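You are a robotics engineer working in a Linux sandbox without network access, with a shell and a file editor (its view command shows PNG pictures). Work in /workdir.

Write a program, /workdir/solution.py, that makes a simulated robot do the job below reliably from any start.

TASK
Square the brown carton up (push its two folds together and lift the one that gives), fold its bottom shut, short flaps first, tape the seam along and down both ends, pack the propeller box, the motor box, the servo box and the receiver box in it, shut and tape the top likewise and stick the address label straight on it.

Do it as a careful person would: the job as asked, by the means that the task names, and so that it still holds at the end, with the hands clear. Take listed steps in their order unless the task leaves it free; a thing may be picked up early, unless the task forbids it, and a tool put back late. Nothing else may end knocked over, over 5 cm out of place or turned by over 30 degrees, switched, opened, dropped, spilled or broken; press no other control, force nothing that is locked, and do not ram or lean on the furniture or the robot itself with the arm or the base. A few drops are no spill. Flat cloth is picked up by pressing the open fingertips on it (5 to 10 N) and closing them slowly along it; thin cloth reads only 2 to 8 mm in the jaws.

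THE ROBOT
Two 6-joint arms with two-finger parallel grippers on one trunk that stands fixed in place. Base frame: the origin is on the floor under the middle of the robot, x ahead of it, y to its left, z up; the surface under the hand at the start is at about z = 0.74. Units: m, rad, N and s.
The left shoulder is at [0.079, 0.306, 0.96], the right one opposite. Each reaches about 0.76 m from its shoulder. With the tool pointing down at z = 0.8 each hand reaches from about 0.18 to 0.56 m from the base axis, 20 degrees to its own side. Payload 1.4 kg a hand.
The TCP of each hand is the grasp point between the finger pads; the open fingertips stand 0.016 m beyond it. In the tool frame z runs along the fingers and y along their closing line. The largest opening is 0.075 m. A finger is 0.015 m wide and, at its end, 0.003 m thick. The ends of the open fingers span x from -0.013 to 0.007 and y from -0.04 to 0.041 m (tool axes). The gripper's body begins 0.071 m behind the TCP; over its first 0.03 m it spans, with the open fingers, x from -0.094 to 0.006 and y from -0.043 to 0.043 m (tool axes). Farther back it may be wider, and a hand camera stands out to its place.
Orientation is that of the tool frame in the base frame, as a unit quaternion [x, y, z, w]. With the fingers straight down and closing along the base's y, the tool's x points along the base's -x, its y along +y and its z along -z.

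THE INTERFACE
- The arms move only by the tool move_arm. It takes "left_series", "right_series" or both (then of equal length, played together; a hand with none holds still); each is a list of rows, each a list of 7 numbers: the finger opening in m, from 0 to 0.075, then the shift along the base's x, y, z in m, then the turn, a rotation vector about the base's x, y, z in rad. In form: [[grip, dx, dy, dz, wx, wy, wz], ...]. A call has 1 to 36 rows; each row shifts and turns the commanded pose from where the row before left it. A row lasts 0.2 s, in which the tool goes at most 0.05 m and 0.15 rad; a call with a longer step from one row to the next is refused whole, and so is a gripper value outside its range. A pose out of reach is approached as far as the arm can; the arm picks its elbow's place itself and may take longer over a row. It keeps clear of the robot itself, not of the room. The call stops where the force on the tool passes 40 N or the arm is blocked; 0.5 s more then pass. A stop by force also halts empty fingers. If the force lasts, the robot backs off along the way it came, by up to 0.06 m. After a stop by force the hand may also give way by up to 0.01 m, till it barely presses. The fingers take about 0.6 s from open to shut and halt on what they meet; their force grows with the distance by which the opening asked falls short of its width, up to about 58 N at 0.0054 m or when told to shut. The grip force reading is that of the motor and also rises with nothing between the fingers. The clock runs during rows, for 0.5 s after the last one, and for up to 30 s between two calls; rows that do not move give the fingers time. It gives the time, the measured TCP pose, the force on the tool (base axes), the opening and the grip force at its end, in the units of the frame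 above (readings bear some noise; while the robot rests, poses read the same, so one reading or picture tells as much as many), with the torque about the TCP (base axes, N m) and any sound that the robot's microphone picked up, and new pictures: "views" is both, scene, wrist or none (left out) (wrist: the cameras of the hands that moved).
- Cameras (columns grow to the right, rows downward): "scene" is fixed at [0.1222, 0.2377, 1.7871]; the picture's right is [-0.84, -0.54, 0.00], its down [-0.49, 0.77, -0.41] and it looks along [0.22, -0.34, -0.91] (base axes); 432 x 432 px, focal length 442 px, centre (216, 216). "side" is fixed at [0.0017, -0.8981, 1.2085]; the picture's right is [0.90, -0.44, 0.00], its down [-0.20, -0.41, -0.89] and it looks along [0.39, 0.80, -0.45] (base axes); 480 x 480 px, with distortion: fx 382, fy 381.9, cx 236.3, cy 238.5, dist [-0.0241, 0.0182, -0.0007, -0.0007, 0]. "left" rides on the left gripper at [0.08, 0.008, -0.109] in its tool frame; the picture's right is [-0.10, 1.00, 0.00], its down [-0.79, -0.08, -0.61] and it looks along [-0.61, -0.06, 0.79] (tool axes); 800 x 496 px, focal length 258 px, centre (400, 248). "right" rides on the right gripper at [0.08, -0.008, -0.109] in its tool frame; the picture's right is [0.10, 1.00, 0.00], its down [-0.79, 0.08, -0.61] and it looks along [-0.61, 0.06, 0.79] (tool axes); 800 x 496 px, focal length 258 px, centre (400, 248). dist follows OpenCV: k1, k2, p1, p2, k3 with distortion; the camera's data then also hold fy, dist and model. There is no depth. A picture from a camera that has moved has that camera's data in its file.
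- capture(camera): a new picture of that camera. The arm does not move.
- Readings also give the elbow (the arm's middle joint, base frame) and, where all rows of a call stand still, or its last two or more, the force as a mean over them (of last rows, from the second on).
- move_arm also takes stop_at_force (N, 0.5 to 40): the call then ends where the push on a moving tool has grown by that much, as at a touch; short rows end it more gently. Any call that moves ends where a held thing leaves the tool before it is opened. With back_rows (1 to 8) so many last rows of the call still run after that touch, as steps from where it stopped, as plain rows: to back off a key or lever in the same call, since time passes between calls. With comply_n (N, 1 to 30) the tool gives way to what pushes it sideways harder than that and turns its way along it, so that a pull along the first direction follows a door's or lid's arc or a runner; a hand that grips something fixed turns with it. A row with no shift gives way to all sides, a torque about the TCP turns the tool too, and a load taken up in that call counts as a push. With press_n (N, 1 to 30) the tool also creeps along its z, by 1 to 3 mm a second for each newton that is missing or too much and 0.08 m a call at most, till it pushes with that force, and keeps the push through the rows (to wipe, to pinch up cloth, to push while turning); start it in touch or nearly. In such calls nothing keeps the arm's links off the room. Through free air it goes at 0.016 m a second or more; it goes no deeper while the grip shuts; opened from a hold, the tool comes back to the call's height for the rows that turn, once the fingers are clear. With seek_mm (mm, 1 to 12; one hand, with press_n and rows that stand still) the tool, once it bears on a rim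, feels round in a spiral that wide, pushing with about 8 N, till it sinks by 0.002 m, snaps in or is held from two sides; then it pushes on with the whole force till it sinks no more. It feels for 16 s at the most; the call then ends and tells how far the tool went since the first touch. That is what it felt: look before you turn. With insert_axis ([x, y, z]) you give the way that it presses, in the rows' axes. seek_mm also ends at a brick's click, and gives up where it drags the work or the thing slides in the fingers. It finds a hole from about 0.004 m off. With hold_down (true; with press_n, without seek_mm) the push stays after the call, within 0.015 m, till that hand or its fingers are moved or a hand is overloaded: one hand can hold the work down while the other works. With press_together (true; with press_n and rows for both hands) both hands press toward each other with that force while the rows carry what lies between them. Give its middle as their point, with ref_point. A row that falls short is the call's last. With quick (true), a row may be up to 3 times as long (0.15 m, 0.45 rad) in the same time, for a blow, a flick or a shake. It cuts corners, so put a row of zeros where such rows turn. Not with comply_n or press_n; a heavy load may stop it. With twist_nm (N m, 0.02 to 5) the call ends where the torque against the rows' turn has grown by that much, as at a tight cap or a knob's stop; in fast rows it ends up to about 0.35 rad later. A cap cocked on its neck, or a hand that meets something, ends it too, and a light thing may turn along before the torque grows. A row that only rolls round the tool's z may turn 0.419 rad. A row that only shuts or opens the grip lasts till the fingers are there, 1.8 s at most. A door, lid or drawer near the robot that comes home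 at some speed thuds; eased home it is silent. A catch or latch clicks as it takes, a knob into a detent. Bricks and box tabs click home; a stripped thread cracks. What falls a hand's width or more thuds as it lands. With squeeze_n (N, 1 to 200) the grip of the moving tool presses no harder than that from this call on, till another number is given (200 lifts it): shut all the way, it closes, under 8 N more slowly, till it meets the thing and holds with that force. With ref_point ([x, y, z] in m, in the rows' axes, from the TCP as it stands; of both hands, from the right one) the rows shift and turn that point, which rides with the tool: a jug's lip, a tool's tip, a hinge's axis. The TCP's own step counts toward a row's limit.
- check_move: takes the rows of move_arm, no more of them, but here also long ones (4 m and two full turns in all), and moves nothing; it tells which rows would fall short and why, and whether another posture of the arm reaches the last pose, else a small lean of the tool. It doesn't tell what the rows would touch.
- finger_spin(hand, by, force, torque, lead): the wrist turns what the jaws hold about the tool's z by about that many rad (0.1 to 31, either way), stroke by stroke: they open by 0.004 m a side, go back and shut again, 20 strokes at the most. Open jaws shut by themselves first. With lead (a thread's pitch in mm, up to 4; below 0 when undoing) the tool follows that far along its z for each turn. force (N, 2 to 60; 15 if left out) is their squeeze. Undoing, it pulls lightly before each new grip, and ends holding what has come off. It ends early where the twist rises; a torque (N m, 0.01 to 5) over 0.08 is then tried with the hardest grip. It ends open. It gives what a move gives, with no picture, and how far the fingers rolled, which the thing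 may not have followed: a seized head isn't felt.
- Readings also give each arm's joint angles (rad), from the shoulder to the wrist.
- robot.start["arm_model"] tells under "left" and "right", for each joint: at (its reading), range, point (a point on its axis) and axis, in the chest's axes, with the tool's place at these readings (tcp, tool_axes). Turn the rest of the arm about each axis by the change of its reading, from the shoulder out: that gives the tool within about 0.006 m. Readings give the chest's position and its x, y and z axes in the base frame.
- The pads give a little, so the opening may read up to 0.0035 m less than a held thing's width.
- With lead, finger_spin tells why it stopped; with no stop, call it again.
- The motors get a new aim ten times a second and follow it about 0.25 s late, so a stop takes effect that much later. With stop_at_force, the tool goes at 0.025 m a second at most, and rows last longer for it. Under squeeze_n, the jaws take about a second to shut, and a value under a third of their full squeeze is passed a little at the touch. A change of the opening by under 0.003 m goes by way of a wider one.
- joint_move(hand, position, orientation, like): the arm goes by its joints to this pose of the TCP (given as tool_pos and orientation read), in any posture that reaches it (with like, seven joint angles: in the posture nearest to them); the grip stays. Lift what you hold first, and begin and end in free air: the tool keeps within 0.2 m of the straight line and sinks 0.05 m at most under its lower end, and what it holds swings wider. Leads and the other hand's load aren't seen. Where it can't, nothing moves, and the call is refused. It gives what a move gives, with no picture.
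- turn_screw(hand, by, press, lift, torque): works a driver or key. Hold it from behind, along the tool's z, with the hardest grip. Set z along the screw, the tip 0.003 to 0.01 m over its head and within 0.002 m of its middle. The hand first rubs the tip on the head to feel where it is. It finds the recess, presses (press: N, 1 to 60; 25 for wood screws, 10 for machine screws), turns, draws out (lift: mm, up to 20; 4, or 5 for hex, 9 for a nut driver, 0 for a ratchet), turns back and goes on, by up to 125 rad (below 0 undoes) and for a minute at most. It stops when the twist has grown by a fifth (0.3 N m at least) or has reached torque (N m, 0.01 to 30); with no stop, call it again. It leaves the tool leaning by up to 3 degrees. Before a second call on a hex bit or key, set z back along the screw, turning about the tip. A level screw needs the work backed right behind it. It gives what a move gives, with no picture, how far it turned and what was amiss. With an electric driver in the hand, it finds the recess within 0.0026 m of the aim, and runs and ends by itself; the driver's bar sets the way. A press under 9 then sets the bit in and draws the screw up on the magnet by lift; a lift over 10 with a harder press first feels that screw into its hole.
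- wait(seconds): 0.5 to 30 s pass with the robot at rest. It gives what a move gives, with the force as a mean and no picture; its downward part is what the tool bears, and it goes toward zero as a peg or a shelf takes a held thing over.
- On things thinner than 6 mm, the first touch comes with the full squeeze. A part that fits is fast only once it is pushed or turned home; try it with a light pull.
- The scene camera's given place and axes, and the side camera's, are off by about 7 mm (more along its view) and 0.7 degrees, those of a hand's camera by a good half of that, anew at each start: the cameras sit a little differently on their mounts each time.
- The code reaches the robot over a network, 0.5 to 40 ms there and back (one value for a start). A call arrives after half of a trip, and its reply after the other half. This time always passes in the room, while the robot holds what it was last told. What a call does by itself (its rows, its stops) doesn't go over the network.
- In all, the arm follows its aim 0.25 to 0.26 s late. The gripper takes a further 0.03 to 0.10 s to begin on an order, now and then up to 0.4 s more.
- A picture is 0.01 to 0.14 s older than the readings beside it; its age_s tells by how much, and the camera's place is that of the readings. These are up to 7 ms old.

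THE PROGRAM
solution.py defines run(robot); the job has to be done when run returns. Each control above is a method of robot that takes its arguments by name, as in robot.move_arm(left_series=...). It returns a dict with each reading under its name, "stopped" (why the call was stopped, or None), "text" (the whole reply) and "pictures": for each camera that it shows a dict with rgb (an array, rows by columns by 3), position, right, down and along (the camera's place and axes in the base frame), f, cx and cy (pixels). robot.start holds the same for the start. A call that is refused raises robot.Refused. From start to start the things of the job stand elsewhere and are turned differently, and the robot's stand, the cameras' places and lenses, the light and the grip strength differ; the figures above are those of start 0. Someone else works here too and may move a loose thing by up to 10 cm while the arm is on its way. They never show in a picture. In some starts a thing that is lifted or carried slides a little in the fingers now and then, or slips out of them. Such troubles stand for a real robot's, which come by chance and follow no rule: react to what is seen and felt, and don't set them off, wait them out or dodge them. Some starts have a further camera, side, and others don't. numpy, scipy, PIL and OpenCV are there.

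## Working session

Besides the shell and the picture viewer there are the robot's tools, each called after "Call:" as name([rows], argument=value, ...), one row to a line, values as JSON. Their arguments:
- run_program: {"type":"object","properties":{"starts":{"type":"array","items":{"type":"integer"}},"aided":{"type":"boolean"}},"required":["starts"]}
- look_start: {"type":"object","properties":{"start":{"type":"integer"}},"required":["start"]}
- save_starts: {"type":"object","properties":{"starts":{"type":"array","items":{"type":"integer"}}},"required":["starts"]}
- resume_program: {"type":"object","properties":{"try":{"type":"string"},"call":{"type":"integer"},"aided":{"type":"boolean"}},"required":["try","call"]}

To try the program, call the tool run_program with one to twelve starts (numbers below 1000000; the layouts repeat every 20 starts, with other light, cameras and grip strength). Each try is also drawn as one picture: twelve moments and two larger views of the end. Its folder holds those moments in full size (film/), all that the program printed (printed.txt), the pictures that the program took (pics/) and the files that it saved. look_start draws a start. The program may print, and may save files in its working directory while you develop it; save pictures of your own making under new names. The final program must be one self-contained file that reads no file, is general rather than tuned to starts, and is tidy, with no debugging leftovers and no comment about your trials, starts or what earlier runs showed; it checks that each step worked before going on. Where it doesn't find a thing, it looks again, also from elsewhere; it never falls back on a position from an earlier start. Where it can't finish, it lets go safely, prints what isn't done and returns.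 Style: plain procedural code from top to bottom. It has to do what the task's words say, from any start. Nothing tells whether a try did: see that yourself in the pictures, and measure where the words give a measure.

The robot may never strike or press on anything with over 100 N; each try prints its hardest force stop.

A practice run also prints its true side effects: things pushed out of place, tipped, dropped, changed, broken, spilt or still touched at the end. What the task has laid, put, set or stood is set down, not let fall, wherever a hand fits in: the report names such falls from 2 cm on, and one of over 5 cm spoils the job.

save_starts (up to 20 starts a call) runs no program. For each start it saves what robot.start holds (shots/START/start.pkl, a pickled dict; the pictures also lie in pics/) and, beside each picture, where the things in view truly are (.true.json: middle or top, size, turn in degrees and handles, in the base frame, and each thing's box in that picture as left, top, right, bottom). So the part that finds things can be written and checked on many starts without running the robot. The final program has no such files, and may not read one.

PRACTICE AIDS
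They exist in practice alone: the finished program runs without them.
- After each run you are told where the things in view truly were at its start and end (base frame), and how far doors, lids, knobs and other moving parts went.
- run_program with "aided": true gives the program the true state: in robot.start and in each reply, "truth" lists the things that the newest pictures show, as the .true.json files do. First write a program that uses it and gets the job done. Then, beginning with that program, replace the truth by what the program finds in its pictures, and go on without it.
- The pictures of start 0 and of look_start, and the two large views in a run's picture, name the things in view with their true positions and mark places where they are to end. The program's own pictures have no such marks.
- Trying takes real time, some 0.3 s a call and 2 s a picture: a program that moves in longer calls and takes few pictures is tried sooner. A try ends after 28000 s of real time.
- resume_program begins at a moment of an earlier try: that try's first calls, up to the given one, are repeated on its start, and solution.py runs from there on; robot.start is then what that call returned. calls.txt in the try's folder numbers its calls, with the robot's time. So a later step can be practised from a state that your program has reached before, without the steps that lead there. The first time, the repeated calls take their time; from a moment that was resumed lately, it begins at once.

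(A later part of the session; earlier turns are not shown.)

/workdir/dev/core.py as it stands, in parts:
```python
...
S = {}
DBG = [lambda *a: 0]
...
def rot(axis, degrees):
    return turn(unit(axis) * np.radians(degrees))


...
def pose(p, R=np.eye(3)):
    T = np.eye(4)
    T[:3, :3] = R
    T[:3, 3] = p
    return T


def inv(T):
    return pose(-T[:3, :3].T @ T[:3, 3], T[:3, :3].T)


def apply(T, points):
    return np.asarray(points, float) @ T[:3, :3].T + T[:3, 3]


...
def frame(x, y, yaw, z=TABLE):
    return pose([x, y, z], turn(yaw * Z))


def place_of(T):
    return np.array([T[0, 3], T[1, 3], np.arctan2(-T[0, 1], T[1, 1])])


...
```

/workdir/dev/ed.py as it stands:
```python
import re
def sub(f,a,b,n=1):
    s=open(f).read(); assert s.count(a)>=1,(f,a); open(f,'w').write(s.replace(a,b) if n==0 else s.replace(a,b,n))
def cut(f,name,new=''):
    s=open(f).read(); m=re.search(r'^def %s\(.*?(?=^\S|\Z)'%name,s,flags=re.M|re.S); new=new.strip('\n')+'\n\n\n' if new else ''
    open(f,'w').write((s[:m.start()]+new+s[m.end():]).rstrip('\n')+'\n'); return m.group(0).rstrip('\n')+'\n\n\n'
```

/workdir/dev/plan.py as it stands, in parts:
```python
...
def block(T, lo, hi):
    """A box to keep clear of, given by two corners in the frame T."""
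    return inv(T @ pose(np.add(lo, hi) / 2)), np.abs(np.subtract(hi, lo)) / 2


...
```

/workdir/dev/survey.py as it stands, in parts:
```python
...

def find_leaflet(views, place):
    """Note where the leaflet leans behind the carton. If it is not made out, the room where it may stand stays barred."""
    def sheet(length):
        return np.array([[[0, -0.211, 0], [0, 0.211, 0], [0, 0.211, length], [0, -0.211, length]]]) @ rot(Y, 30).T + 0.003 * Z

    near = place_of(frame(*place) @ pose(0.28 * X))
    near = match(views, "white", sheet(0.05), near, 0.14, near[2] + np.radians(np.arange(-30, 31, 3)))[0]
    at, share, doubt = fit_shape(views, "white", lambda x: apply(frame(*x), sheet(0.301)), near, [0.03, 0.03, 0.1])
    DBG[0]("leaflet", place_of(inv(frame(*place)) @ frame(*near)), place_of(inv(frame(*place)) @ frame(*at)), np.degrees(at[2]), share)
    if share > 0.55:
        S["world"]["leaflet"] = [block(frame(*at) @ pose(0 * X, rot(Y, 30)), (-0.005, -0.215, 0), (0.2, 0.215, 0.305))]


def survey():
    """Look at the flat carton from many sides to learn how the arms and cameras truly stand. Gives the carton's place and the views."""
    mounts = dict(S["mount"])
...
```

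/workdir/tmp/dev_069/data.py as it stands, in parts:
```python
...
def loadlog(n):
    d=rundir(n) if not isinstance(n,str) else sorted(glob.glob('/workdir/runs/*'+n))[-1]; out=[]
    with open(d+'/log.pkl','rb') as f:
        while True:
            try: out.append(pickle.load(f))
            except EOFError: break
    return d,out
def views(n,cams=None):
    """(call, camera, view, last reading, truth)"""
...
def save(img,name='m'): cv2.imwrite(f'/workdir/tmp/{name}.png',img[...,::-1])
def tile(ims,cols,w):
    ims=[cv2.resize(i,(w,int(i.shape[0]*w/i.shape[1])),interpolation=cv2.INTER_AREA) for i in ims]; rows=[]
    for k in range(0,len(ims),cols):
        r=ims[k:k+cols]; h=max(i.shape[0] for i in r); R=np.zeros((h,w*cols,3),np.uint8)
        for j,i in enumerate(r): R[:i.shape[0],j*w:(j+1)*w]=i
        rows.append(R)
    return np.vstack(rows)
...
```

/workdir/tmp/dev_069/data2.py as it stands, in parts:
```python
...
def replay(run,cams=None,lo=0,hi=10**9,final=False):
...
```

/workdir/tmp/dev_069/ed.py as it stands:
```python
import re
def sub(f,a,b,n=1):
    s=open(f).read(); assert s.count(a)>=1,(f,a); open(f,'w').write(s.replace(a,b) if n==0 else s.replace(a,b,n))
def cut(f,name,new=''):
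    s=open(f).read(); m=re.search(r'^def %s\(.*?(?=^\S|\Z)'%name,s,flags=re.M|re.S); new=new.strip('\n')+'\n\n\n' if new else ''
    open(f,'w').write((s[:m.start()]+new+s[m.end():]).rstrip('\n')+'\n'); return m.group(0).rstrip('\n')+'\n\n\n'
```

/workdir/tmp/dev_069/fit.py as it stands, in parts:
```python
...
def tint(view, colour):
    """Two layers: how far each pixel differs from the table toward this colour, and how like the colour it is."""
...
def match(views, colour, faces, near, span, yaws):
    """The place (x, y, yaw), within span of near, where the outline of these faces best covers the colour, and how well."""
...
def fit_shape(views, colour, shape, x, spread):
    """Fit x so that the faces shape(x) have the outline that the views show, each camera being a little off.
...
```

```bash
cd /workdir/dev; cat t_leaf2.py; cat data.py; cat wrap.py; ls ../runs | tail -40; grep -h "> leaflet" ../runs/0{68,69,70}_*/log.txt | cut -c1-150
```

```text
from data2 import *
from see import *
import pickle
sheet=lambda l:np.array([[[0,-0.211,0],[0,0.211,0],[0,0.211,l],[0,-0.211,l]]])@rot(Y,30).T+0.003*Z
out={}; ims=[]
for n in range(20):
    v=start_view(n); K=frame(*find_flat(v)); best=(0,)
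    for dx in(0.24,0.27,0.3,0.33):
        for dy in(-0.08,-0.04,0,0.04,0.08):
            p=place_of(K@pose([dx,dy,0])); p[2]=-13*DEGREE
            x,sh,_=fit_shape([v],'white',lambda x:apply(frame(*x),sheet(0.301)),p,[0.03,0.03,0.05])
            if sh>best[0]: best=(sh,x)
    out[n]=best[1]; print(n,round(best[0],2),best[1][:2],round(np.degrees(best[1][2])),place_of(inv(K)@frame(*best[1]))[:2])
pickle.dump(out,open('/workdir/tmp/leaf.pkl','wb'))
import pickle,glob,json
from cam import *
np.set_printoptions(precision=4, suppress=True, linewidth=200)
def rundir(n): return sorted(glob.glob(f'/workdir/runs/{n:03d}_*'))[0] if n else sorted(glob.glob('/workdir/runs/*'))[-1]
def loadlog(n):
    d=rundir(n) if not isinstance(n,str) else sorted(glob.glob('/workdir/runs/*'+n))[-1]; out=[]
    with open(d+'/log.pkl','rb') as f:
        while True:
            try: out.append(pickle.load(f))
            except EOFError: break
    return d,out
def views(n,cams=None):
    """(call, camera, view, last reading, truth)"""
    d,L=loadlog(n); last=None; truth=None
    for k,name,kw,e,aims in L:
        if 't' in e: last=e
        truth=e.get('truth',truth)
        for c,p in e['pictures'].items():
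            if cams and c not in cams: continue
            im=cv2.imread(f'{d}/p{k:03d}_{c}.png')
            if im is None: continue
            yield k,c,view_of(dict(p,rgb=im[...,::-1].copy())),last,truth
def shot(i):
    d=pickle.load(open(f'/workdir/shots/{i}/start.pkl','rb')); T={}
    for f in glob.glob(f'/workdir/shots/{i}/pics/*.true.json'):
        for t in json.load(open(f))['things']: T[t['name']]=t
    return d,T
def tool(r,h): return pose(r[h+'_tool_pos'],Rotation.from_quat(r[h+'_orientation']).as_matrix())
def draw(img,view,segs,col=(0,255,0),s=1,T=None):
    for a,b in segs:
        P=np.linspace(a,b,8); TT=view['T'] if T is None else T
        ok=((P-TT[:3,3])@TT[:3,2])>0.01
        p=(project(view,P,T)+0.5)*s-0.5
        for i in range(7):
            if ok[i] and ok[i+1] and abs(p[i:i+2]).max()<1e4: cv2.line(img,tuple((p[i]*16).astype(int)),tuple((p[i+1]*16).astype(int)),col,1,cv2.LINE_AA,4)
def big(view,s): return np.ascontiguousarray(cv2.resize(view['rgb'],None,fx=s,fy=s,interpolation=cv2.INTER_CUBIC))
def save(img,name='m'): cv2.imwrite(f'/workdir/tmp/{name}.png',img[...,::-1])
def tile(ims,cols,w):
    ims=[cv2.resize(i,(w,int(i.shape[0]*w/i.shape[1])),interpolation=cv2.INTER_AREA) for i in ims]; rows=[]
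    for k in range(0,len(ims),cols):
        r=ims[k:k+cols]; h=max(i.shape[0] for i in r); R=np.zeros((h,w*cols,3),np.uint8)
        for j,i in enumerate(r): R[:i.shape[0],j*w:(j+1)*w]=i
        rows.append(R)
    return np.vstack(rows)
def boxsegs(lo,hi,T=np.eye(4)):
    c=apply(T,[[ (lo,hi)[i][0],(lo,hi)[j][1],(lo,hi)[k][2]] for i in(0,1) for j in(0,1) for k in(0,1)])
    return [(c[a],c[b]) for a in range(8) for b in range(a) if bin(a^b).count('1')==1]
# ---- development wrapper ----
import pickle, time, sys, glob, traceback
np.set_printoptions(precision=3, suppress=True, linewidth=220)
RESUME=None; LAST=99; EXTRA=None
KNOWN=('stops so far','left_','right_','chest','truth','pictures','text','stopped','taken','left joints allow','right joints allow')
SKIP=('run','attempt','play','go','go_both','<lambda>','<genexpr>','<dictcomp>','<listcomp>','g','caller','dbg','look','pause')
TRUE={}
def caller(n=2): return '<'.join([f.name for f in traceback.extract_stack() if f.name not in SKIP][::-1][:n])
class Logged:
    def __init__(s, robot):
        s.r=robot; s.out=open('log.txt','w',buffering=1); s.std=sys.stdout; sys.stdout=s.out; s.start=robot.start; s.Refused=robot.Refused; s.n=0; s.t0=time.time()
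    def keep(s,name,kw,r):
        e={k:v for k,v in r.items() if k!='pictures'}
        e['pictures']={c:{k:v for k,v in p.items() if k!='rgb'} for c,p in r.get('pictures',{}).items()}
        if 'truth' in r: TRUE.update({t['name']:dict(t,call=s.n) for t in r['truth']})
        with open('log.pkl','ab') as f: pickle.dump((s.n,name,kw,e,{k:v for k,v in S.items() if k not in('robot','reading')}),f)
        for c,p in r.get('pictures',{}).items(): cv2.imwrite(f'p{s.n:03d}_{c}.png',p['rgb'][...,::-1],[cv2.IMWRITE_PNG_COMPRESSION,1])
    def __getattr__(s,name):
        f=getattr(s.r,name)
        def g(**kw):
            r=f(**kw); s.n+=1; s.keep(name,kw,r)
            if name=='capture': print(f'#{s.n} pic {kw["camera"]} {caller(1)}'); return r
            extra={k:v for k,v in r.items() if not (k=='t' or k.startswith(KNOWN))}
            out=f"#{s.n} t={r.get('t'):.0f} {caller()} "
            for h in HANDS:
                if h+'_series' in kw or kw.get('hand')==h:
                    T=truly(h,as_read(h,r),S['error'][h]); A=aimed(h)
                    out+=f"{h[0].upper()} e={','.join('%.0f'%v for v in (T[:3,3]-A[:3,3])*1000)} a={np.degrees(apart(A,T)[1]):.0f} F={','.join('%.0f'%v for v in r[h+'_force'])} g={r[h+'_finger_gap']*1e3:.1f} "
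            if r.get('stopped'): out+=' STOP '+str(r['stopped']).replace('the force on the tool ','').replace('stopped in ','').split(';')[0][:90]
            if extra: out+=' !'+str(list(extra.values()))[:200]
            print(out)
            return r
        return g
def true_carton(recent=4):
    T={k[13:]:t for k,t in TRUE.items() if k.startswith('brown carton') and t['call']>=S['robot'].n-recent}
    if not T: return ''
    out=''
    if '' in T and 'back wall' in T:
        f,b=np.array(T['']['centre']),np.array(T['back wall']['centre']); m=(f+b)/2; out+=f"mid {m[0]:.3f} {m[1]:.3f} {m[2]-TABLE:.3f} "
    if '' in T: out+=f"yaw {T['']['yaw']:.0f} tilt {T[''].get('tilt',0):.0f} "
    return out+' '.join(sorted(''.join(w[0] for w in k.split()[:2]).upper()+'=%.0f'%t['now'] for k,t in T.items() if 'now' in t and (abs(t['now'])>=1.5 if 'flap' in k else k=='left wall')))
def state(x): return f"{x[0]:.3f} {x[1]:.3f} yaw {np.degrees(x[2]):.1f} sh {np.degrees(x[3]):.0f} up {np.degrees(x[4:8]).round().astype(int)} lo {np.degrees(x[8:12]).round().astype(int)} {'L' if x[12]>.5 else ''}"
def dbg(tag,*a):
    if tag=='carton': print('  > carton',state(a[0]) if a[0] is not None else None,'share %.2f'%a[1],'| TRUE',true_carton())
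    elif tag=='guess': print('    guess',state(a[0]),'->',state(a[1]),'%.2f'%a[2])
    elif tag=='spot':
        t=TRUE.get({'label':'address label','gun':'red tape gun'}.get(a[0],a[0])); e=''
        if t:
            per={'label':180,'gun':360,'motor box':90}.get(a[0],180)
            e=f"| err {np.round((a[1][:2]-t['centre'][:2])*1e3)} {(np.degrees(a[1][2])-t['yaw']-90*(a[0]=='label')+per/2)%per-per/2:.0f} z {t['centre'][2]-TABLE:.3f} age {S['robot'].n-t['call']}"
        print('  > spot',a[0],a[1],'%.2f %.2f'%a[2:4],a[4],e)
    elif tag=='merit': pass
    elif tag=='show':
        for c in ('scene','side'):
            if c in S['mount']: S['robot'].capture(camera=c)
        print('  > show',a[0],true_carton(2))
    elif tag=='trouble':
        print('  > TROUBLE',sys.exc_info()[1],'@','<'.join([f.name for f in traceback.extract_tb(sys.exc_info()[2])][::-1][:6])); dbg('show','trouble')
        print(f'call {S["robot"].n} trouble:',str(sys.exc_info()[1])[:90],'@','<'.join([f.name for f in traceback.extract_tb(sys.exc_info()[2]) if f.name not in SKIP+('require',)][::-1][:3]),file=S['robot'].std)
    else: print('  >',tag,*[np.round(v,4) if isinstance(v,(float,np.floating)) else str(v).replace('\n','') for v in a])
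def run(robot):
    L=Logged(robot); DBG[0]=dbg; first=0
    try:
        if RESUME:
            with open(glob.glob(f'/workdir/runs/{RESUME[0]}*')[0]+'/log.pkl','rb') as f:
                while True:
                    e=pickle.load(f)
                    if e[0]==RESUME[1]: break
            S.update(e[4]); S.update(robot=L,reading=robot.start); L.n=RESUME[1]; first=S['step']
        else:
            begin(L); furnish(); S.update(packed=[], taped=[], tries=0, step=0)
        L.keep('start',{},robot.start)
        if EXTRA: return EXTRA()
        for k,(what,step,tries) in enumerate(STEPS):
            if first<=k<=LAST:
                S['step']=k; pause(0.5); print(f'== MARK {k} {what}: call {L.n} t={S["reading"]["t"]:.0f} wall {time.time()-L.t0:.0f} cpu {time.process_time():.0f}')
                if not attempt(step,tries):
                    print('NOT DONE',k,what,file=L.std); break
        attempt(let_go,2); dbg('show','end')
        print('end: call',L.n,'t',S['reading']['t'],'wall %.0f'%(time.time()-L.t0),true_carton(),file=L.std)
    except Exception:
        print(traceback.format_exc()); print(traceback.format_exc()[-900:],file=L.std)
055_start2
056_start2
057_start2
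058_start2
059_start2
060_start2
061_start2
062_start2
063_start2
064_start2
065_start2
066_start2
067_start18
067_start2
067_start5
067_start6
068_start11
068_start16
068_start2
068_start6
069_start1
069_start11
069_start12
069_start14
069_start16
069_start26
069_start3
069_start9
070_start40
070_start42
070_start44
070_start45
070_start47
070_start48
070_start50
070_start53
070_start55
070_start57
070_start58
070_start59
  > leaflet [ 0.297 -0.039 -0.157] [ 0.3   -0.039 -0.179] -12.4372 0.953
  > leaflet [ 0.281 -0.005 -0.   ] [ 0.281 -0.001 -0.01 ] -13.1069 0.7893
  > leaflet [ 0.264  0.033 -0.105] [ 0.26   0.033 -0.079] -13.8686 0.7783
  > leaflet [ 0.281 -0.005  0.   ] [ 0.28  -0.001 -0.002] -12.6603 0.8626
  > leaflet [0.257 0.024 0.052] [0.253 0.03  0.064] -13.4895 0.8983
  > leaflet [ 0.259  0.001 -0.052] [ 0.252 -0.001 -0.021] -12.7111 0.8844
  > leaflet [ 0.252 -0.018 -0.157] [ 0.248 -0.023 -0.132] -13.1444 0.963
  > leaflet [ 0.297 -0.039 -0.157] [ 0.3   -0.039 -0.179] -12.6148 0.9233
  > leaflet [ 0.265  0.033 -0.105] [ 0.26   0.032 -0.078] -13.5545 0.8118
  > leaflet [0.261 0.041 0.157] [0.26  0.046 0.146] -10.0606 0.8796
  > leaflet [ 0.28  0.   -0.  ] [ 0.281 -0.001 -0.002] -12.747 0.8688
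  > leaflet [ 0.281 -0.005  0.   ] [ 0.281 -0.001 -0.002] -12.8247 0.9652
  > leaflet [ 0.286 -0.004 -0.   ] [ 0.281  0.    -0.005] -13.4399 0.685
  > leaflet [ 0.308 -0.021 -0.052] [ 0.315 -0.022 -0.083] -12.8548 0.689
  > leaflet [ 0.27  -0.035 -0.209] [ 0.27  -0.034 -0.212] -12.7642 0.9223
  > leaflet [ 0.28  0.   -0.  ] [ 0.281 -0.002  0.   ] -12.5235 0.9276
  > leaflet [ 0.27  -0.001 -0.105] [ 0.27  -0.003 -0.065] -11.7362 0.8776
  > leaflet [0.269 0.033 0.052] [0.265 0.031 0.097] -12.6746 0.9061
  > leaflet [0.314 0.042 0.105] [0.317 0.046 0.092] -12.5441 0.9524
  > leaflet [0.399 0.016 0.105] [0.412 0.026 0.013] -1.9954 0.1557
  > leaflet [ 0.281 -0.005  0.   ] [ 0.281 -0.001  0.001] -12.8322 0.8824
  > leaflet [ 0.28  -0.055 -0.314] [ 0.284 -0.059 -0.313] -12.9859 0.9031
  > leaflet [ 0.281 -0.005  0.   ] [ 0.281 -0.001  0.   ] -12.5048 0.8384
```

```bash
cd /workdir/dev; cat > t_leaf3.py <<'E'
from data2 import *
from see import *
import sys,time
def sheet(length): return np.array([[[0, -0.211, 0], [0, 0.211, 0], [0, 0.211, length], [0, -0.211, length]]]) @ rot(Y, 30).T + 0.003 * Z
run=sys.argv[1]
d,L=loadlog(run)
k1=[k for k,n,kw,e,st in L if 'first' in st][0]
V=list(replay(run,None,0,k1-1,True)); S.update(L[-1][4]); place=S['first']
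print(len(V),[v['k'] for v in V])
ims=[]
for v in V[:16]:
    t=tint(v,'white')[...,1]
    ims.append(np.vstack([cv2.resize(v['rgb'],(320,200)),cv2.resize(np.dstack([t*255]*3).astype(np.uint8),(320,200))]))
save(tile(ims,6,320))
E
python3 t_leaf3.py 070_start55
```

```text
22 [0, 0, 0, 0, 4, 6, 8, 10, 12, 14, 16, 18, 20, 23, 25, 27, 29, 31, 33, 35, 37, 39]
```

View /workdir/tmp/m.png

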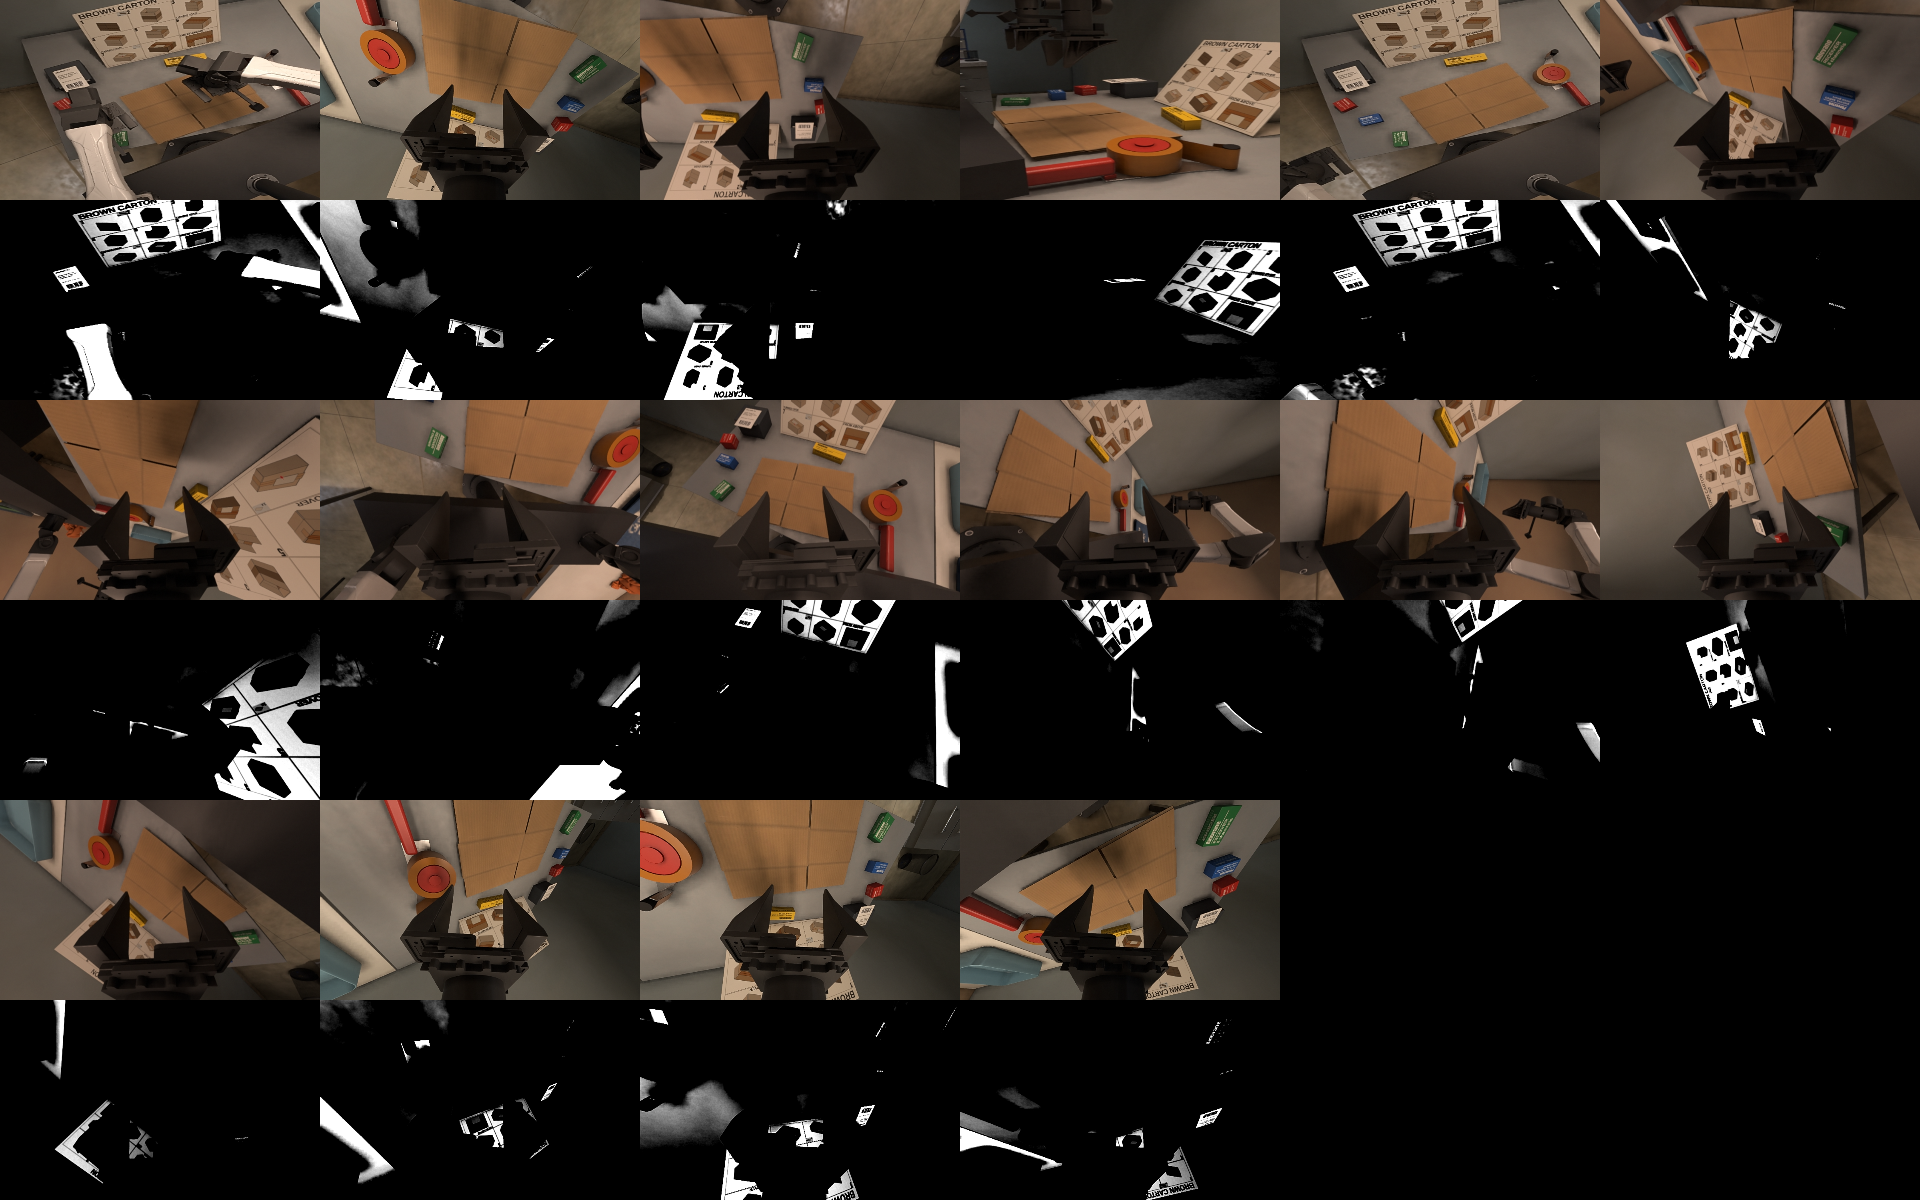

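```bash
cd /workdir/dev; cat > t_leaf3.py <<'E'
from data2 import *
from see import *
import sys,time
np.set_printoptions(precision=3,suppress=True)
def sheet(length): return np.array([[[0, -0.211, 0], [0, 0.211, 0], [0, 0.211, length], [0, -0.211, length]]]) @ rot(Y, 30).T + 0.003 * Z
for run in sys.argv[1:]:
    d,L=loadlog(run)
    k1=[k for k,n,kw,e,st in L if 'first' in st][0]
    V=[v for v in replay(run,None,1,k1-1,True)][:17]; S.update(L[-1][4]); place=S['first']; out=run
    for vs,l,span in((V[:1],0.301,0.14),(V,0.05,0.08)):
        t=time.time()
        near = place_of(frame(*place) @ pose(0.28 * X))
        near,sc = match(vs, "white", sheet(l), near, span, near[2] + np.radians(np.arange(-30, 31, 3)))
        at, share, doubt = fit_shape(V, "white", lambda x: apply(frame(*x), sheet(0.301)), near, [0.03, 0.03, 0.1])
        out+=f" | {near-at} {sc:.2f} {share:.2f} {np.degrees(at[2]):.0f} {time.time()-t:.0f}s"
    print(out,flush=True)
E
python3 t_leaf3.py $(ls ../runs | grep ^069) 070_start55 070_start40 & python3 t_leaf3.py $(ls ../runs | grep ^070 | grep -v "55\|40"); wait
```

```text
069_start1 | [0.    0.001 0.002] 0.47 0.83 -13 3s | [ 0.    -0.004  0.002] 0.75 0.83 -13 6s
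070_start42 | [0.005 0.    0.004] 0.39 0.71 -13 3s | [ 0.003 -0.004  0.008] 0.68 0.66 -14 6s
069_start11 | [ 0.002 -0.007 -0.012] 0.39 0.88 -13 3s | [ 0.002 -0.007 -0.012] 0.78 0.88 -13 6s
070_start44 | [-0.001  0.007 -0.023] 0.57 0.74 -13 3s | [-0.006  0.002  0.029] 0.49 0.74 -13 5s
069_start12 | [-0.002  0.     0.021] 0.41 0.89 -13 4s | [ 0.008  0.    -0.031] 0.86 0.87 -13 6s
070_start45 | [0.    0.004 0.003] 0.66 0.92 -13 4s | [ 0.    -0.001  0.003] 1.04 0.92 -13 5s
070_start47 | [-0.    -0.003 -0.   ] 0.61 0.93 -13 3s | [-0.     0.002 -0.   ] 0.97 0.93 -13 6s
069_start14 | [0.004 0.    0.027] 0.52 0.95 -13 4s | [ 0.004  0.    -0.025] 0.92 0.95 -13 6s
069_start16 | [-0.008  0.005  0.021] 0.28 0.97 -13 3s | [-0.003  0.     0.021] 0.75 0.97 -13 5s
070_start48 | [ 0.    -0.004  0.013] 0.44 0.87 -12 3s | [0.    0.001 0.013] 0.73 0.87 -12 6s
069_start26 | [ 0.005 -0.011  0.025] 0.46 0.83 -14 4s | [ 0.005 -0.005 -0.026] 0.71 0.84 -14 5s
070_start50 | [-0.001 -0.004  0.008] 0.45 0.93 -13 4s | [ 0.004  0.001 -0.045] 1.04 0.93 -13 6s
069_start3 | [-0.    -0.01   0.011] 0.60 0.88 -10 3s | [-0.    -0.005  0.011] 0.85 0.88 -10 6s
070_start53 | [-0.01  -0.013  0.012] 0.34 0.95 -13 3s | [-0.005 -0.003  0.012] 0.90 0.95 -13 6s
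069_start9 | [-0.     0.001  0.002] 0.60 0.86 -13 4s | [-0.     0.001  0.002] 0.80 0.86 -13 6s
070_start57 | [-0.     0.001  0.001] 0.43 0.94 -13 4s | [-0.    -0.004  0.001] 0.79 0.94 -13 6s
070_start55 | [ 0.001  0.007 -0.006] 0.35 0.74 -8 4s | [ 0.001  0.002 -0.006] 0.54 0.74 -8 6s
070_start58 | [ 0.001  0.007 -0.   ] 0.29 0.87 -13 3s | [-0.004  0.003  0.001] 0.79 0.83 -13 6s
070_start40 | [-0.001  0.001  0.002] 0.66 0.97 -13 3s | [-0.001 -0.004  0.002] 0.96 0.97 -13 6s
070_start59 | [-0.     0.001 -0.   ] 0.54 0.88 -13 3s | [-0.    -0.004 -0.   ] 0.78 0.88 -13 4s
```

```bash
cd /workdir/dev; cat > /tmp/e1.py <<'E'
from ed import *
cut('survey.py','find_leaflet','''
def find_leaflet(views, place):
    """Note where the leaflet leans behind the carton. If it is not made out, the room where it may stand stays barred."""
    def sheet(length):
        return np.array([[[0, -0.211, 0], [0, 0.211, 0], [0, 0.211, length], [0, -0.211, length]]]) @ rot(Y, 30).T + 0.003 * Z

    behind = place_of(frame(*place) @ pose(0.28 * X))
    for some, length, span in ((views[:1], 0.301, 0.14), (views, 0.05, 0.08)):
        near = match(some, "white", sheet(length), behind, span, behind[2] + np.radians(np.arange(-30, 31, 3)))[0]
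        at, share, _ = fit_shape(views, "white", lambda x: apply(frame(*x), sheet(0.301)), near, [0.03, 0.03, 0.1])
        DBG[0]("leaflet", place_of(inv(frame(*place)) @ frame(*at)), np.degrees(at[2]), share)
        if share > 0.45:
            S["world"]["leaflet"] = [block(frame(*at) @ pose(0 * X, rot(Y, 30)), (-0.005, -0.215, 0), (0.2, 0.215, 0.305))]
            return
''')
E
PYTHONPATH=. python3 /tmp/e1.py; for s in 40 42 47 48 50 53 57 58 59; do echo == $s; grep -E "release<put " ../runs/070_start$s/log.txt | sed -E 's/t=[0-9]+ release<put R //; s/ a=[0-9]//' | tr '\n' '|' | cut -c1-900; echo; done; grep -n "snap" ../runs/070_*/log.txt | cut -c9-150
```

```text
== 40
#69 e=-4,3,2 F=0,-0,-3 g=21.8 |#70 e=-4,2,2 F=-1,0,-2 g=21.8 |#71 e=-3,2,2 F=-1,0,-3 g=21.8 |#73 e=1,-0,4 F=-2,2,7 g=21.8 |#74 e=1,-1,2 F=0,-1,1 g=51.8 |#90 e=1,2,3 F=-0,0,1 g=35.2 |#91 e=1,1,3 F=-0,0,1 g=35.2 |#92 e=1,1,1 F=0,-0,0 g=35.2 |#95 e=1,1,1 F=-0,0,1 g=35.2 |#96 e=1,1,-0 F=-1,1,0 g=47.7 |#112 t=180 release<put L e=-4,2,2 F=0,-0,1 g=51.2 |#113 t=181 release<put L e=-3,-0,2 F=-1,0,1 g=51.2 |#114 t=182 release<put L e=-2,0,1 F=-1,-0,1 g=51.2 |#115 t=182 release<put L e=-2,-0,1 F=0,-1,0 g=51.2 |#116 t=184 release<put L e=-1,-0,0 F=-0,2,0 g=63.8 |#132 e=-4,-0,4 F=0,0,1 g=42.9 |#133 e=-3,-1,4 F=-1,0,1 g=42.9 |#134 e=-3,-1,4 F=-1,0,1 g=42.9 |#135 e=-4,-0,4 F=-1,-1,1 g=42.9 |#136 e=-2,-1,3 F=-2,1,1 g=56.0 |#342 e=-9,3,-2 F=-1,3,-4 g=21.7 |#343 e=-8,2,-1 F=-0,0,-3 g=21.7 |#344 e=-8,2,-0 F=-1,1,-3 g=21.7 |#348 e=-5,-3,4 F=-2,2,3 g=21.7 |#349 e=-4,-3,3 F=-1,3,0 g=52.0 |#489 t=865 release<

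== 42
#63 e=-5,3,0 F=-2,0,-3 g=21.5 |#64 e=-3,2,1 F=-0,0,-3 g=21.5 |#65 e=-3,1,1 F=-1,-0,-2 g=21.5 |#67 e=2,-2,3 F=-1,2,14 g=21.5 |#68 e=2,-2,4 F=-0,1,0 g=51.8 |#85 e=-3,-1,1 F=-0,-0,1 g=35.0 |#86 e=-2,-0,2 F=-1,-0,1 g=35.0 |#87 e=-1,-0,2 F=-1,0,1 g=35.0 |#89 e=-2,-0,4 F=-1,1,3 g=35.0 |#90 e=-2,-0,4 F=-0,-1,0 g=48.3 |#294 e=-9,3,-4 F=-0,0,-3 g=21.7 |#295 e=-10,5,-3 F=-1,0,-2 g=21.7 |#296 e=-10,5,-3 F=-1,-0,-3 g=21.7 |#300 e=-8,2,-3 F=-1,2,-2 g=21.7 |#301 e=-2,1,-1 F=-0,0,-1 g=51.9 |#332 e=-6,1,1 F=-0,0,-2 g=21.8 |#333 e=-4,-0,2 F=-0,-0,-3 g=21.8 |#334 e=-4,-0,1 F=-1,-0,-3 g=21.8 |#336 e=0,0,2 F=-1,-2,4 g=21.8 |#337 e=1,0,2 F=0,0,0 g=51.7 |#396 e=-9,-1,-3 F=-1,0,-4 g=21.7 |#397 e=-8,-2,-4 F=-0,0,-2 g=21.7 |#398 e=-6,-2,-1 F=-1,1,-1 g=21.7 |#402 e=2,1,2 F=-0,0,1 g=21.8 |#403 e=0,1,1 F=0,0,-0 g=51.7 |#548 t=932 release<put L e=-2,2,3 F=-0,0,0 g=41.7 |#549 t=932 release<put L e=-0,1,3 F=-0,-0,1 g=

== 47
#65 e=-3,4,1 F=1,0,-3 g=21.7 |#66 e=-4,3,1 F=0,1,-3 g=21.7 |#67 e=-5,3,1 F=-0,-0,-3 g=21.7 |#69 e=-2,1,3 F=-2,1,7 g=21.7 |#70 e=-1,2,2 F=-0,-1,1 g=51.8 |#86 e=-1,2,1 F=-0,1,2 g=35.0 |#87 e=0,1,2 F=0,0,1 g=35.0 |#88 e=0,1,3 F=-0,1,1 g=35.0 |#90 e=-0,1,4 F=-1,-0,1 g=35.0 |#91 e=-0,1,1 F=1,-0,-1 g=47.9 |#106 t=176 release<put L e=-1,2,2 F=1,0,2 g=51.1 |#107 t=177 release<put L e=-1,1,1 F=0,0,1 g=51.1 |#108 t=178 release<put L e=-1,1,1 F=-0,0,-0 g=51.1 |#111 t=180 release<put L e=-1,1,1 F=-2,-1,5 g=51.1 |#112 t=182 release<put L e=-1,-1,0 F=0,1,1 g=63.8 |#365 e=-6,3,-2 F=-1,-1,-3 g=21.3 |#366 e=-5,0,-0 F=0,1,-1 g=21.3 |#367 e=-1,-2,2 F=-1,-0,1 g=21.3 |#371 e=6,-5,6 F=-2,1,11 g=21.3 |#372 e=3,-3,3 F=0,3,4 g=51.0 |#518 t=884 release<put L e=-1,2,4 F=-0,1,-0 g=41.5 |#519 t=885 release<put L e=-1,1,4 F=0,-0,1 g=41.5 |#520 t=886 release<put L e=-1,0,3 F=0,0,0 g=41.5 |#521 t=886 release<put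 L e=-0

== 48
#67 e=-4,2,0 F=-1,0,-3 g=21.7 |#68 e=-3,2,1 F=-1,0,-2 g=21.7 |#69 e=-3,2,0 F=-0,-0,-3 g=21.7 |#71 e=2,-0,4 F=-1,-1,15 g=21.7 |#72 e=1,2,0 F=-2,0,2 g=51.9 |#89 e=-2,-0,2 F=-1,1,2 g=34.9 |#90 e=-2,1,2 F=-1,1,1 g=34.9 |#91 e=-3,0,2 F=-1,-0,1 g=34.9 |#93 e=-3,1,2 F=-0,-1,0 g=34.9 |#94 e=-2,-0,2 F=-2,0,1 g=48.0 |#288 e=-8,1,-4 F=-1,0,-3 g=21.9 |#289 e=-8,1,-5 F=-1,0,-2 g=21.9 |#290 e=-8,0,-4 F=0,-0,-1 g=21.9 |#293 e=-2,-2,-1 F=-2,1,-0 g=21.9 |#294 e=-1,-2,-2 F=-1,1,1 g=51.9 |#408 t=705 release<put L e=-4,1,0 F=-0,1,0 g=51.0 |#409 t=706 release<put L e=-3,1,0 F=-0,-0,0 g=51.0 |#410 t=706 release<put L e=-2,2,1 F=-1,-0,1 g=51.0 |#412 t=708 release<put L e=-2,2,0 F=0,1,1 g=51.0 |#413 t=709 release<put L e=-1,1,-1 F=-2,2,1 g=63.8 |#461 t=782 release<put L e=-1,3,-0 F=0,0,1 g=41.6 |#462 t=783 release<put L e=-1,2,-0 F=1,1,1 g=41.6 |#463 t=784 release<put L e=-2,3,-0 F=1,-0,2 g=41.6 |#465 t=785 rel

== 50
#68 e=-1,0,2 F=-1,1,-2 g=21.7 |#69 e=-2,-1,1 F=-0,-0,-2 g=21.7 |#70 e=1,-2,1 F=-2,1,-0 g=21.7 |#73 e=2,-3,6 F=2,-0,19 g=21.8 |#74 e=0,-3,4 F=0,-2,14 g=51.7 |#88 e=-1,-0,5 F=-0,0,0 g=34.6 |#89 e=-1,-1,4 F=-1,-0,0 g=34.6 |#90 e=-1,-1,4 F=-1,0,1 g=34.6 |#92 e=-0,-1,5 F=0,-0,1 g=34.6 |#93 e=-1,-1,3 F=-0,0,1 g=47.5 |#286 e=-9,4,-2 F=-0,-0,-2 g=21.9 |#287 e=-7,3,-1 F=-1,1,-2 g=21.9 |#288 e=-3,0,2 F=0,1,0 g=21.9 |#292 e=5,-2,10 F=-6,2,24 g=21.9 |#293 e=5,-1,8 F=-2,2,2 g=32.8  STOP row 1 (right hand): passed its limit at 40 N (the readings are from after the stop)|#315 e=-1,2,2 F=1,-0,1 g=52.2 |#316 e=-0,2,2 F=-1,-0,1 g=52.2 |#317 e=1,2,3 F=-1,1,1 g=52.2 |#318 e=0,3,6 F=-2,1,6 g=51.5  STOP row 1 (right hand): passed its limit at 40 N (the readings are from after the stop)|#340 e=-2,5,0 F=0,1,1 g=52.0 |#341 e=-1,2,1 F=0,1,2 g=52.0 |#342 e=-2,2,1 F=0,1,1 g=52.0 |#344 e=-2,3,5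 F=-8,3,25 g=51.6 |#34

== 53
#67 e=-3,2,0 F=-1,0,-2 g=21.8 |#68 e=-3,2,2 F=-1,0,-2 g=21.8 |#69 e=-2,2,2 F=0,-1,-3 g=21.8 |#71 e=1,-0,5 F=1,2,13 g=21.8 |#72 e=0,1,1 F=-1,-0,-0 g=52.0 |#89 e=-1,2,3 F=0,-0,1 g=35.1 |#90 e=-1,1,3 F=0,0,1 g=35.1 |#91 e=-2,2,3 F=-0,-0,0 g=35.1 |#93 e=-1,2,3 F=-0,1,3 g=35.1 |#94 e=0,1,2 F=-4,2,1 g=48.2 |#304 e=-7,5,-1 F=-0,0,-4 g=21.8 |#305 e=-2,1,1 F=1,0,-2 g=21.8 |#306 e=2,0,4 F=-2,0,1 g=21.8 |#310 e=8,-4,9 F=-3,2,17 g=21.8 |#311 e=6,5,7 F=-3,4,15 g=51.7 |#448 t=802 release<put L e=-1,4,3 F=-0,0,0 g=41.9 |#449 t=803 release<put L e=-1,3,3 F=-0,-0,1 g=41.9 |#450 t=803 release<put L e=-1,3,3 F=-0,0,1 g=41.9 |#451 t=804 release<put L e=-1,3,3 F=1,0,1 g=41.9 |#452 t=806 release<put L e=-0,3,3 F=0,-0,0 g=54.9 |#494 t=872 release<put L e=-2,2,3 F=-0,0,1 g=43.2 |#495 t=873 release<put L e=-1,1,3 F=-0,0,0 g=43.2 |#496 t=873 release<put L e=-1,1,3 F=-0,0,1 g=43.2 |#498 t=875 release<put L e=-1,1,

== 57
#63 e=-4,4,2 F=1,1,-3 g=21.8 |#64 e=-3,4,1 F=-1,0,-3 g=21.8 |#65 e=-3,4,2 F=-0,0,-4 g=21.8 |#67 e=1,2,2 F=-1,0,3 g=21.8 |#68 e=1,2,2 F=0,0,2 g=51.7 |#260 e=-4,2,-4 F=0,-1,-4 g=21.7 |#261 e=-5,3,-4 F=-0,0,-2 g=21.7 |#262 e=-6,4,-5 F=-0,0,-2 g=21.7 |#266 e=-1,1,-1 F=-2,2,5 g=21.7 |#267 e=0,2,-1 F=-1,2,2 g=51.9 |#380 t=709 release<put L e=-4,3,3 F=0,0,1 g=51.2 |#381 t=710 release<put L e=-4,2,3 F=0,1,2 g=51.2 |#382 t=710 release<put L e=-3,2,4 F=-0,1,1 g=51.2 |#385 t=714 release<put L e=-1,1,5 F=-6,5,4 g=51.2 |#386 t=716 release<put L e=-1,1,7 F=-0,0,-1 g=64.3 |#434 t=825 release<put L e=-4,2,2 F=0,0,0 g=41.7 |#435 t=826 release<put L e=-3,1,1 F=-2,2,0 g=41.7 |#436 t=827 release<put L e=-4,1,3 F=-0,0,1 g=41.7 |#438 t=829 release<put L e=-4,3,2 F=-0,2,4 g=41.8 |#439 t=831 release<put L e=-4,3,2 F=1,-0,1 g=54.7 |#647 e=-2,5,-5 F=0,0,-3 g=22.0 |#648 e=-2,3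,-6 F=-0,-0,-2 g=22.0 |#649 e=-2,4,-6 

== 58
#65 e=-6,3,2 F=-1,0,-3 g=21.7 |#66 e=-5,2,2 F=-1,-0,-2 g=21.7 |#67 e=-2,-0,2 F=1,-0,-2 g=21.7 |#71 e=1,-4,4 F=-1,3,21 g=21.7 |#72 e=-0,-0,1 F=0,0,1 g=51.9 |#90 e=-2,2,3 F=0,0,1 g=35.4 |#91 e=-0,1,4 F=-0,1,1 g=35.4 |#92 e=-1,1,4 F=-1,0,0 g=35.4 |#93 e=-1,1,5 F=0,0,4 g=35.4 |#94 e=-1,1,3 F=-4,2,1 g=48.0 |#107 t=175 release<put L e=-2,2,3 F=1,-0,0 g=51.0 |#108 t=175 release<put L e=-2,1,2 F=0,0,0 g=51.0 |#109 t=176 release<put L e=-1,0,2 F=0,1,1 g=51.0 |#111 t=178 release<put L e=-1,0,2 F=-1,-0,1 g=51.0 |#112 t=179 release<put L e=-1,0,1 F=-0,0,1 g=64.4 |#329 e=-7,6,-1 F=-1,0,-3 g=22.0 |#330 e=-8,6,-1 F=-1,-1,-3 g=22.0 |#331 e=-5,2,1 F=-1,0,-1 g=22.0 |#335 e=3,-4,7 F=-5,2,20 g=22.0 |#336 e=5,4,6 F=-5,5,17 g=51.3 |#484 t=828 release<put L e=-2,4,2 F=-0,0,1 g=41.7 |#485 t=829 release<put L e=-0,3,2 F=0,-0,0 g=41.7 |#486 t=830 release<put L e=1,3,2 F=0,-0,1 g=41.7 |#488 t=831 release<put L e=2

== 59
#66 e=-4,2,2 F=0,-1,-3 g=21.7 |#67 e=-4,1,2 F=-1,1,-2 g=21.7 |#68 e=-3,0,2 F=0,-1,-3 g=21.7 |#70 e=1,-1,4 F=0,-0,7 g=21.7 |#71 e=1,-0,1 F=-2,1,2 g=51.9 |#85 e=1,3,1 F=1,0,1 g=50.8 |#86 e=1,2,1 F=-0,-0,0 g=50.8 |#87 e=1,2,1 F=-0,-0,0 g=50.8 |#89 e=1,2,0 F=-1,-0,0 g=50.8 |#90 e=1,-0,-1 F=-1,-0,1 g=64.2 |#281 e=-6,4,-4 F=-1,0,-3 g=21.6 |#282 e=-3,2,-1 F=-1,0,0 g=21.6 |#283 e=2,0,1 F=-0,-1,1 g=21.6 |#287 e=9,-3,5 F=0,-0,10 g=21.7 |#288 e=6,-0,1 F=-1,2,4 g=51.7 |#384 e=-9,2,-3 F=-1,0,-3 g=21.8 |#385 e=-9,3,-2 F=-1,-0,-3 g=21.8 |#386 e=-4,1,1 F=0,-0,-1 g=21.8 |#390 e=3,-2,4 F=0,-0,2 g=21.9 |#391 e=1,-0,3 F=-1,0,1 g=51.7 |#529 t=970 release<put L e=-2,1,1 F=-1,-0,1 g=41.7 |#530 t=971 release<put L e=-1,1,0 F=-0,0,1 g=41.7 |#531 t=971 release<put L e=-1,-0,1 F=-0,0,-0 g=41.7 |#532 t=972 release<put L e=-1,0,-0 F=1,1,3 g=41.7 |#533 t=974 release<put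 L e=-0,0,-1 F=-2,1,1 g=54.8 |#578 t=1052 releas

070_start40/log.txt:472:#338 t=599 roll<tape_off R e=-4,2,-6 a=1 F=-1,0,-5 g=21.7  !['snap']
070_start40/log.txt:966:#702 t=1235 roll<tape_off R e=-4,-2,-7 a=1 F=0,-0,-6 g=21.8  !['snap']
070_start42/log.txt:353:#266 t=466 roll<tape_off R e=4,-10,1 a=8 F=-1,-4,2 g=22.1  !['snap, rip']
070_start42/log.txt:376:#280 t=488 travel<park R e=6,-1,-3 a=2 F=0,0,-5 g=21.7  !['snap']
070_start42/log.txt:533:#391 t=680 roll<tape_off R e=-2,2,-9 a=1 F=-0,-1,-6 g=21.8  !['snap']
070_start42/log.txt:1019:#766 t=1284 withdraw<back_off R e=-1,5,-10 a=1 F=1,0,-7 g=21.6  !['snap']
070_start42/log.txt:1136:#849 t=1424 withdraw<back_off R e=-1,5,-8 a=2 F=-0,-0,-6 g=22.0  !['snap']
070_start42/log.txt:1252:#931 t=1574 travel<park R e=4,-3,-3 a=1 F=-1,-0,-6 g=21.5  !['snap']
070_start44/log.txt:441:#323 t=566 roll<tape_off R e=1,2,-7 a=1 F=0,0,-6 g=21.5  !['snap']
070_start47/log.txt:490:#360 t=618 roll<tape_off R e=-1,-0,-7 a=1 F=-0,-0,-6 g=21.3  !['snap']
070_start47/log.txt:978:#734 t=1258 roll<tape_off R e=-1,-0,-9 a=1 F=-1,0,-6 g=22.0  !['snap']
070_start48/log.txt:387:#284 t=496 roll<tape_off R e=-4,-1,-11 a=2 F=-0,-2,-5 g=22.0  !['snap']
070_start48/log.txt:907:#685 t=1158 roll<tape_off R e=-4,3,-8 a=1 F=0,0,-6 g=21.9  !['snap']
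070_start50/log.txt:393:#280 t=510 roll<tape_off R e=-2,1,-7 a=2 F=1,0,-5 g=21.9  !['snap']
070_start50/log.txt:894:#676 t=1199 roll<tape_on R e=20,-26,-2 a=15 F=6,-10,-6 g=21.8  !['rip, snap, rip']
070_start50/log.txt:899:#679 t=1200 roll<tape_on R e=20,-24,-3 a=16 F=4,-7,-8 g=21.8  !['snap, rip']
070_start50/log.txt:947:#707 t=1253 roll<tape_off R e=0,2,-10 a=1 F=-0,1,-5 g=21.8  !['snap']
070_start53/log.txt:414:#299 t=535 roll<tape_off R e=0,0,-8 a=2 F=-0,0,-7 g=21.8  !['snap']
070_start53/log.txt:871:#653 t=1156 roll<tape_on R e=19,-26,-2 a=16 F=4,-9,-3 g=21.7  !['rip, snap, rip']
070_start53/log.txt:876:#656 t=1157 roll<tape_on R e=19,-26,-3 a=16 F=4,-7,-7 g=21.7  !['snap, rip']
070_start53/log.txt:924:#685 t=1209 roll<tape_off R e=-2,3,-3 a=2 F=0,4,-4 g=21.7  !['snap']
070_start57/log.txt:361:#254 t=465 roll<tape_off R e=0,-0,-12 a=1 F=0,0,-7 g=21.7  !['snap']
070_start57/log.txt:863:#640 t=1176 roll<tape_off R e=2,6,-7 a=2 F=0,3,-4 g=22.1  !['snap']
070_start58/log.txt:443:#324 t=566 roll<tape_off R e=-3,3,-4 a=1 F=0,0,-6 g=22.0  !['snap']
070_start58/log.txt:909:#680 t=1170 travel<park R e=0,-4,-2 a=1 F=-3,2,-6 g=21.7  !['snap']
070_start58/log.txt:1030:#767 t=1326 travel<park R e=5,-2,-0 a=1 F=-1,0,-6 g=21.9  !['snap']
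070_start59/log.txt:375:#268 t=491 roll<tape_off R e=-7,30,-2 a=15 F=-4,7,-2 g=21.6  !['snap, rip']
070_start59/log.txt:386:#275 t=504 roll<tape_off R e=-0,2,-11 a=1 F=0,1,-6 g=21.6  !['snap']
070_start59/log.txt:543:#379 t=696 roll<tape_off R e=-2,1,-9 a=1 F=-0,-0,-6 g=21.8  !['snap']
070_start59/log.txt:1036:#749 t=1354 roll<tape_off R e=-2,2,-7 a=1 F=-0,1,-6 g=21.9  !['snap']
```

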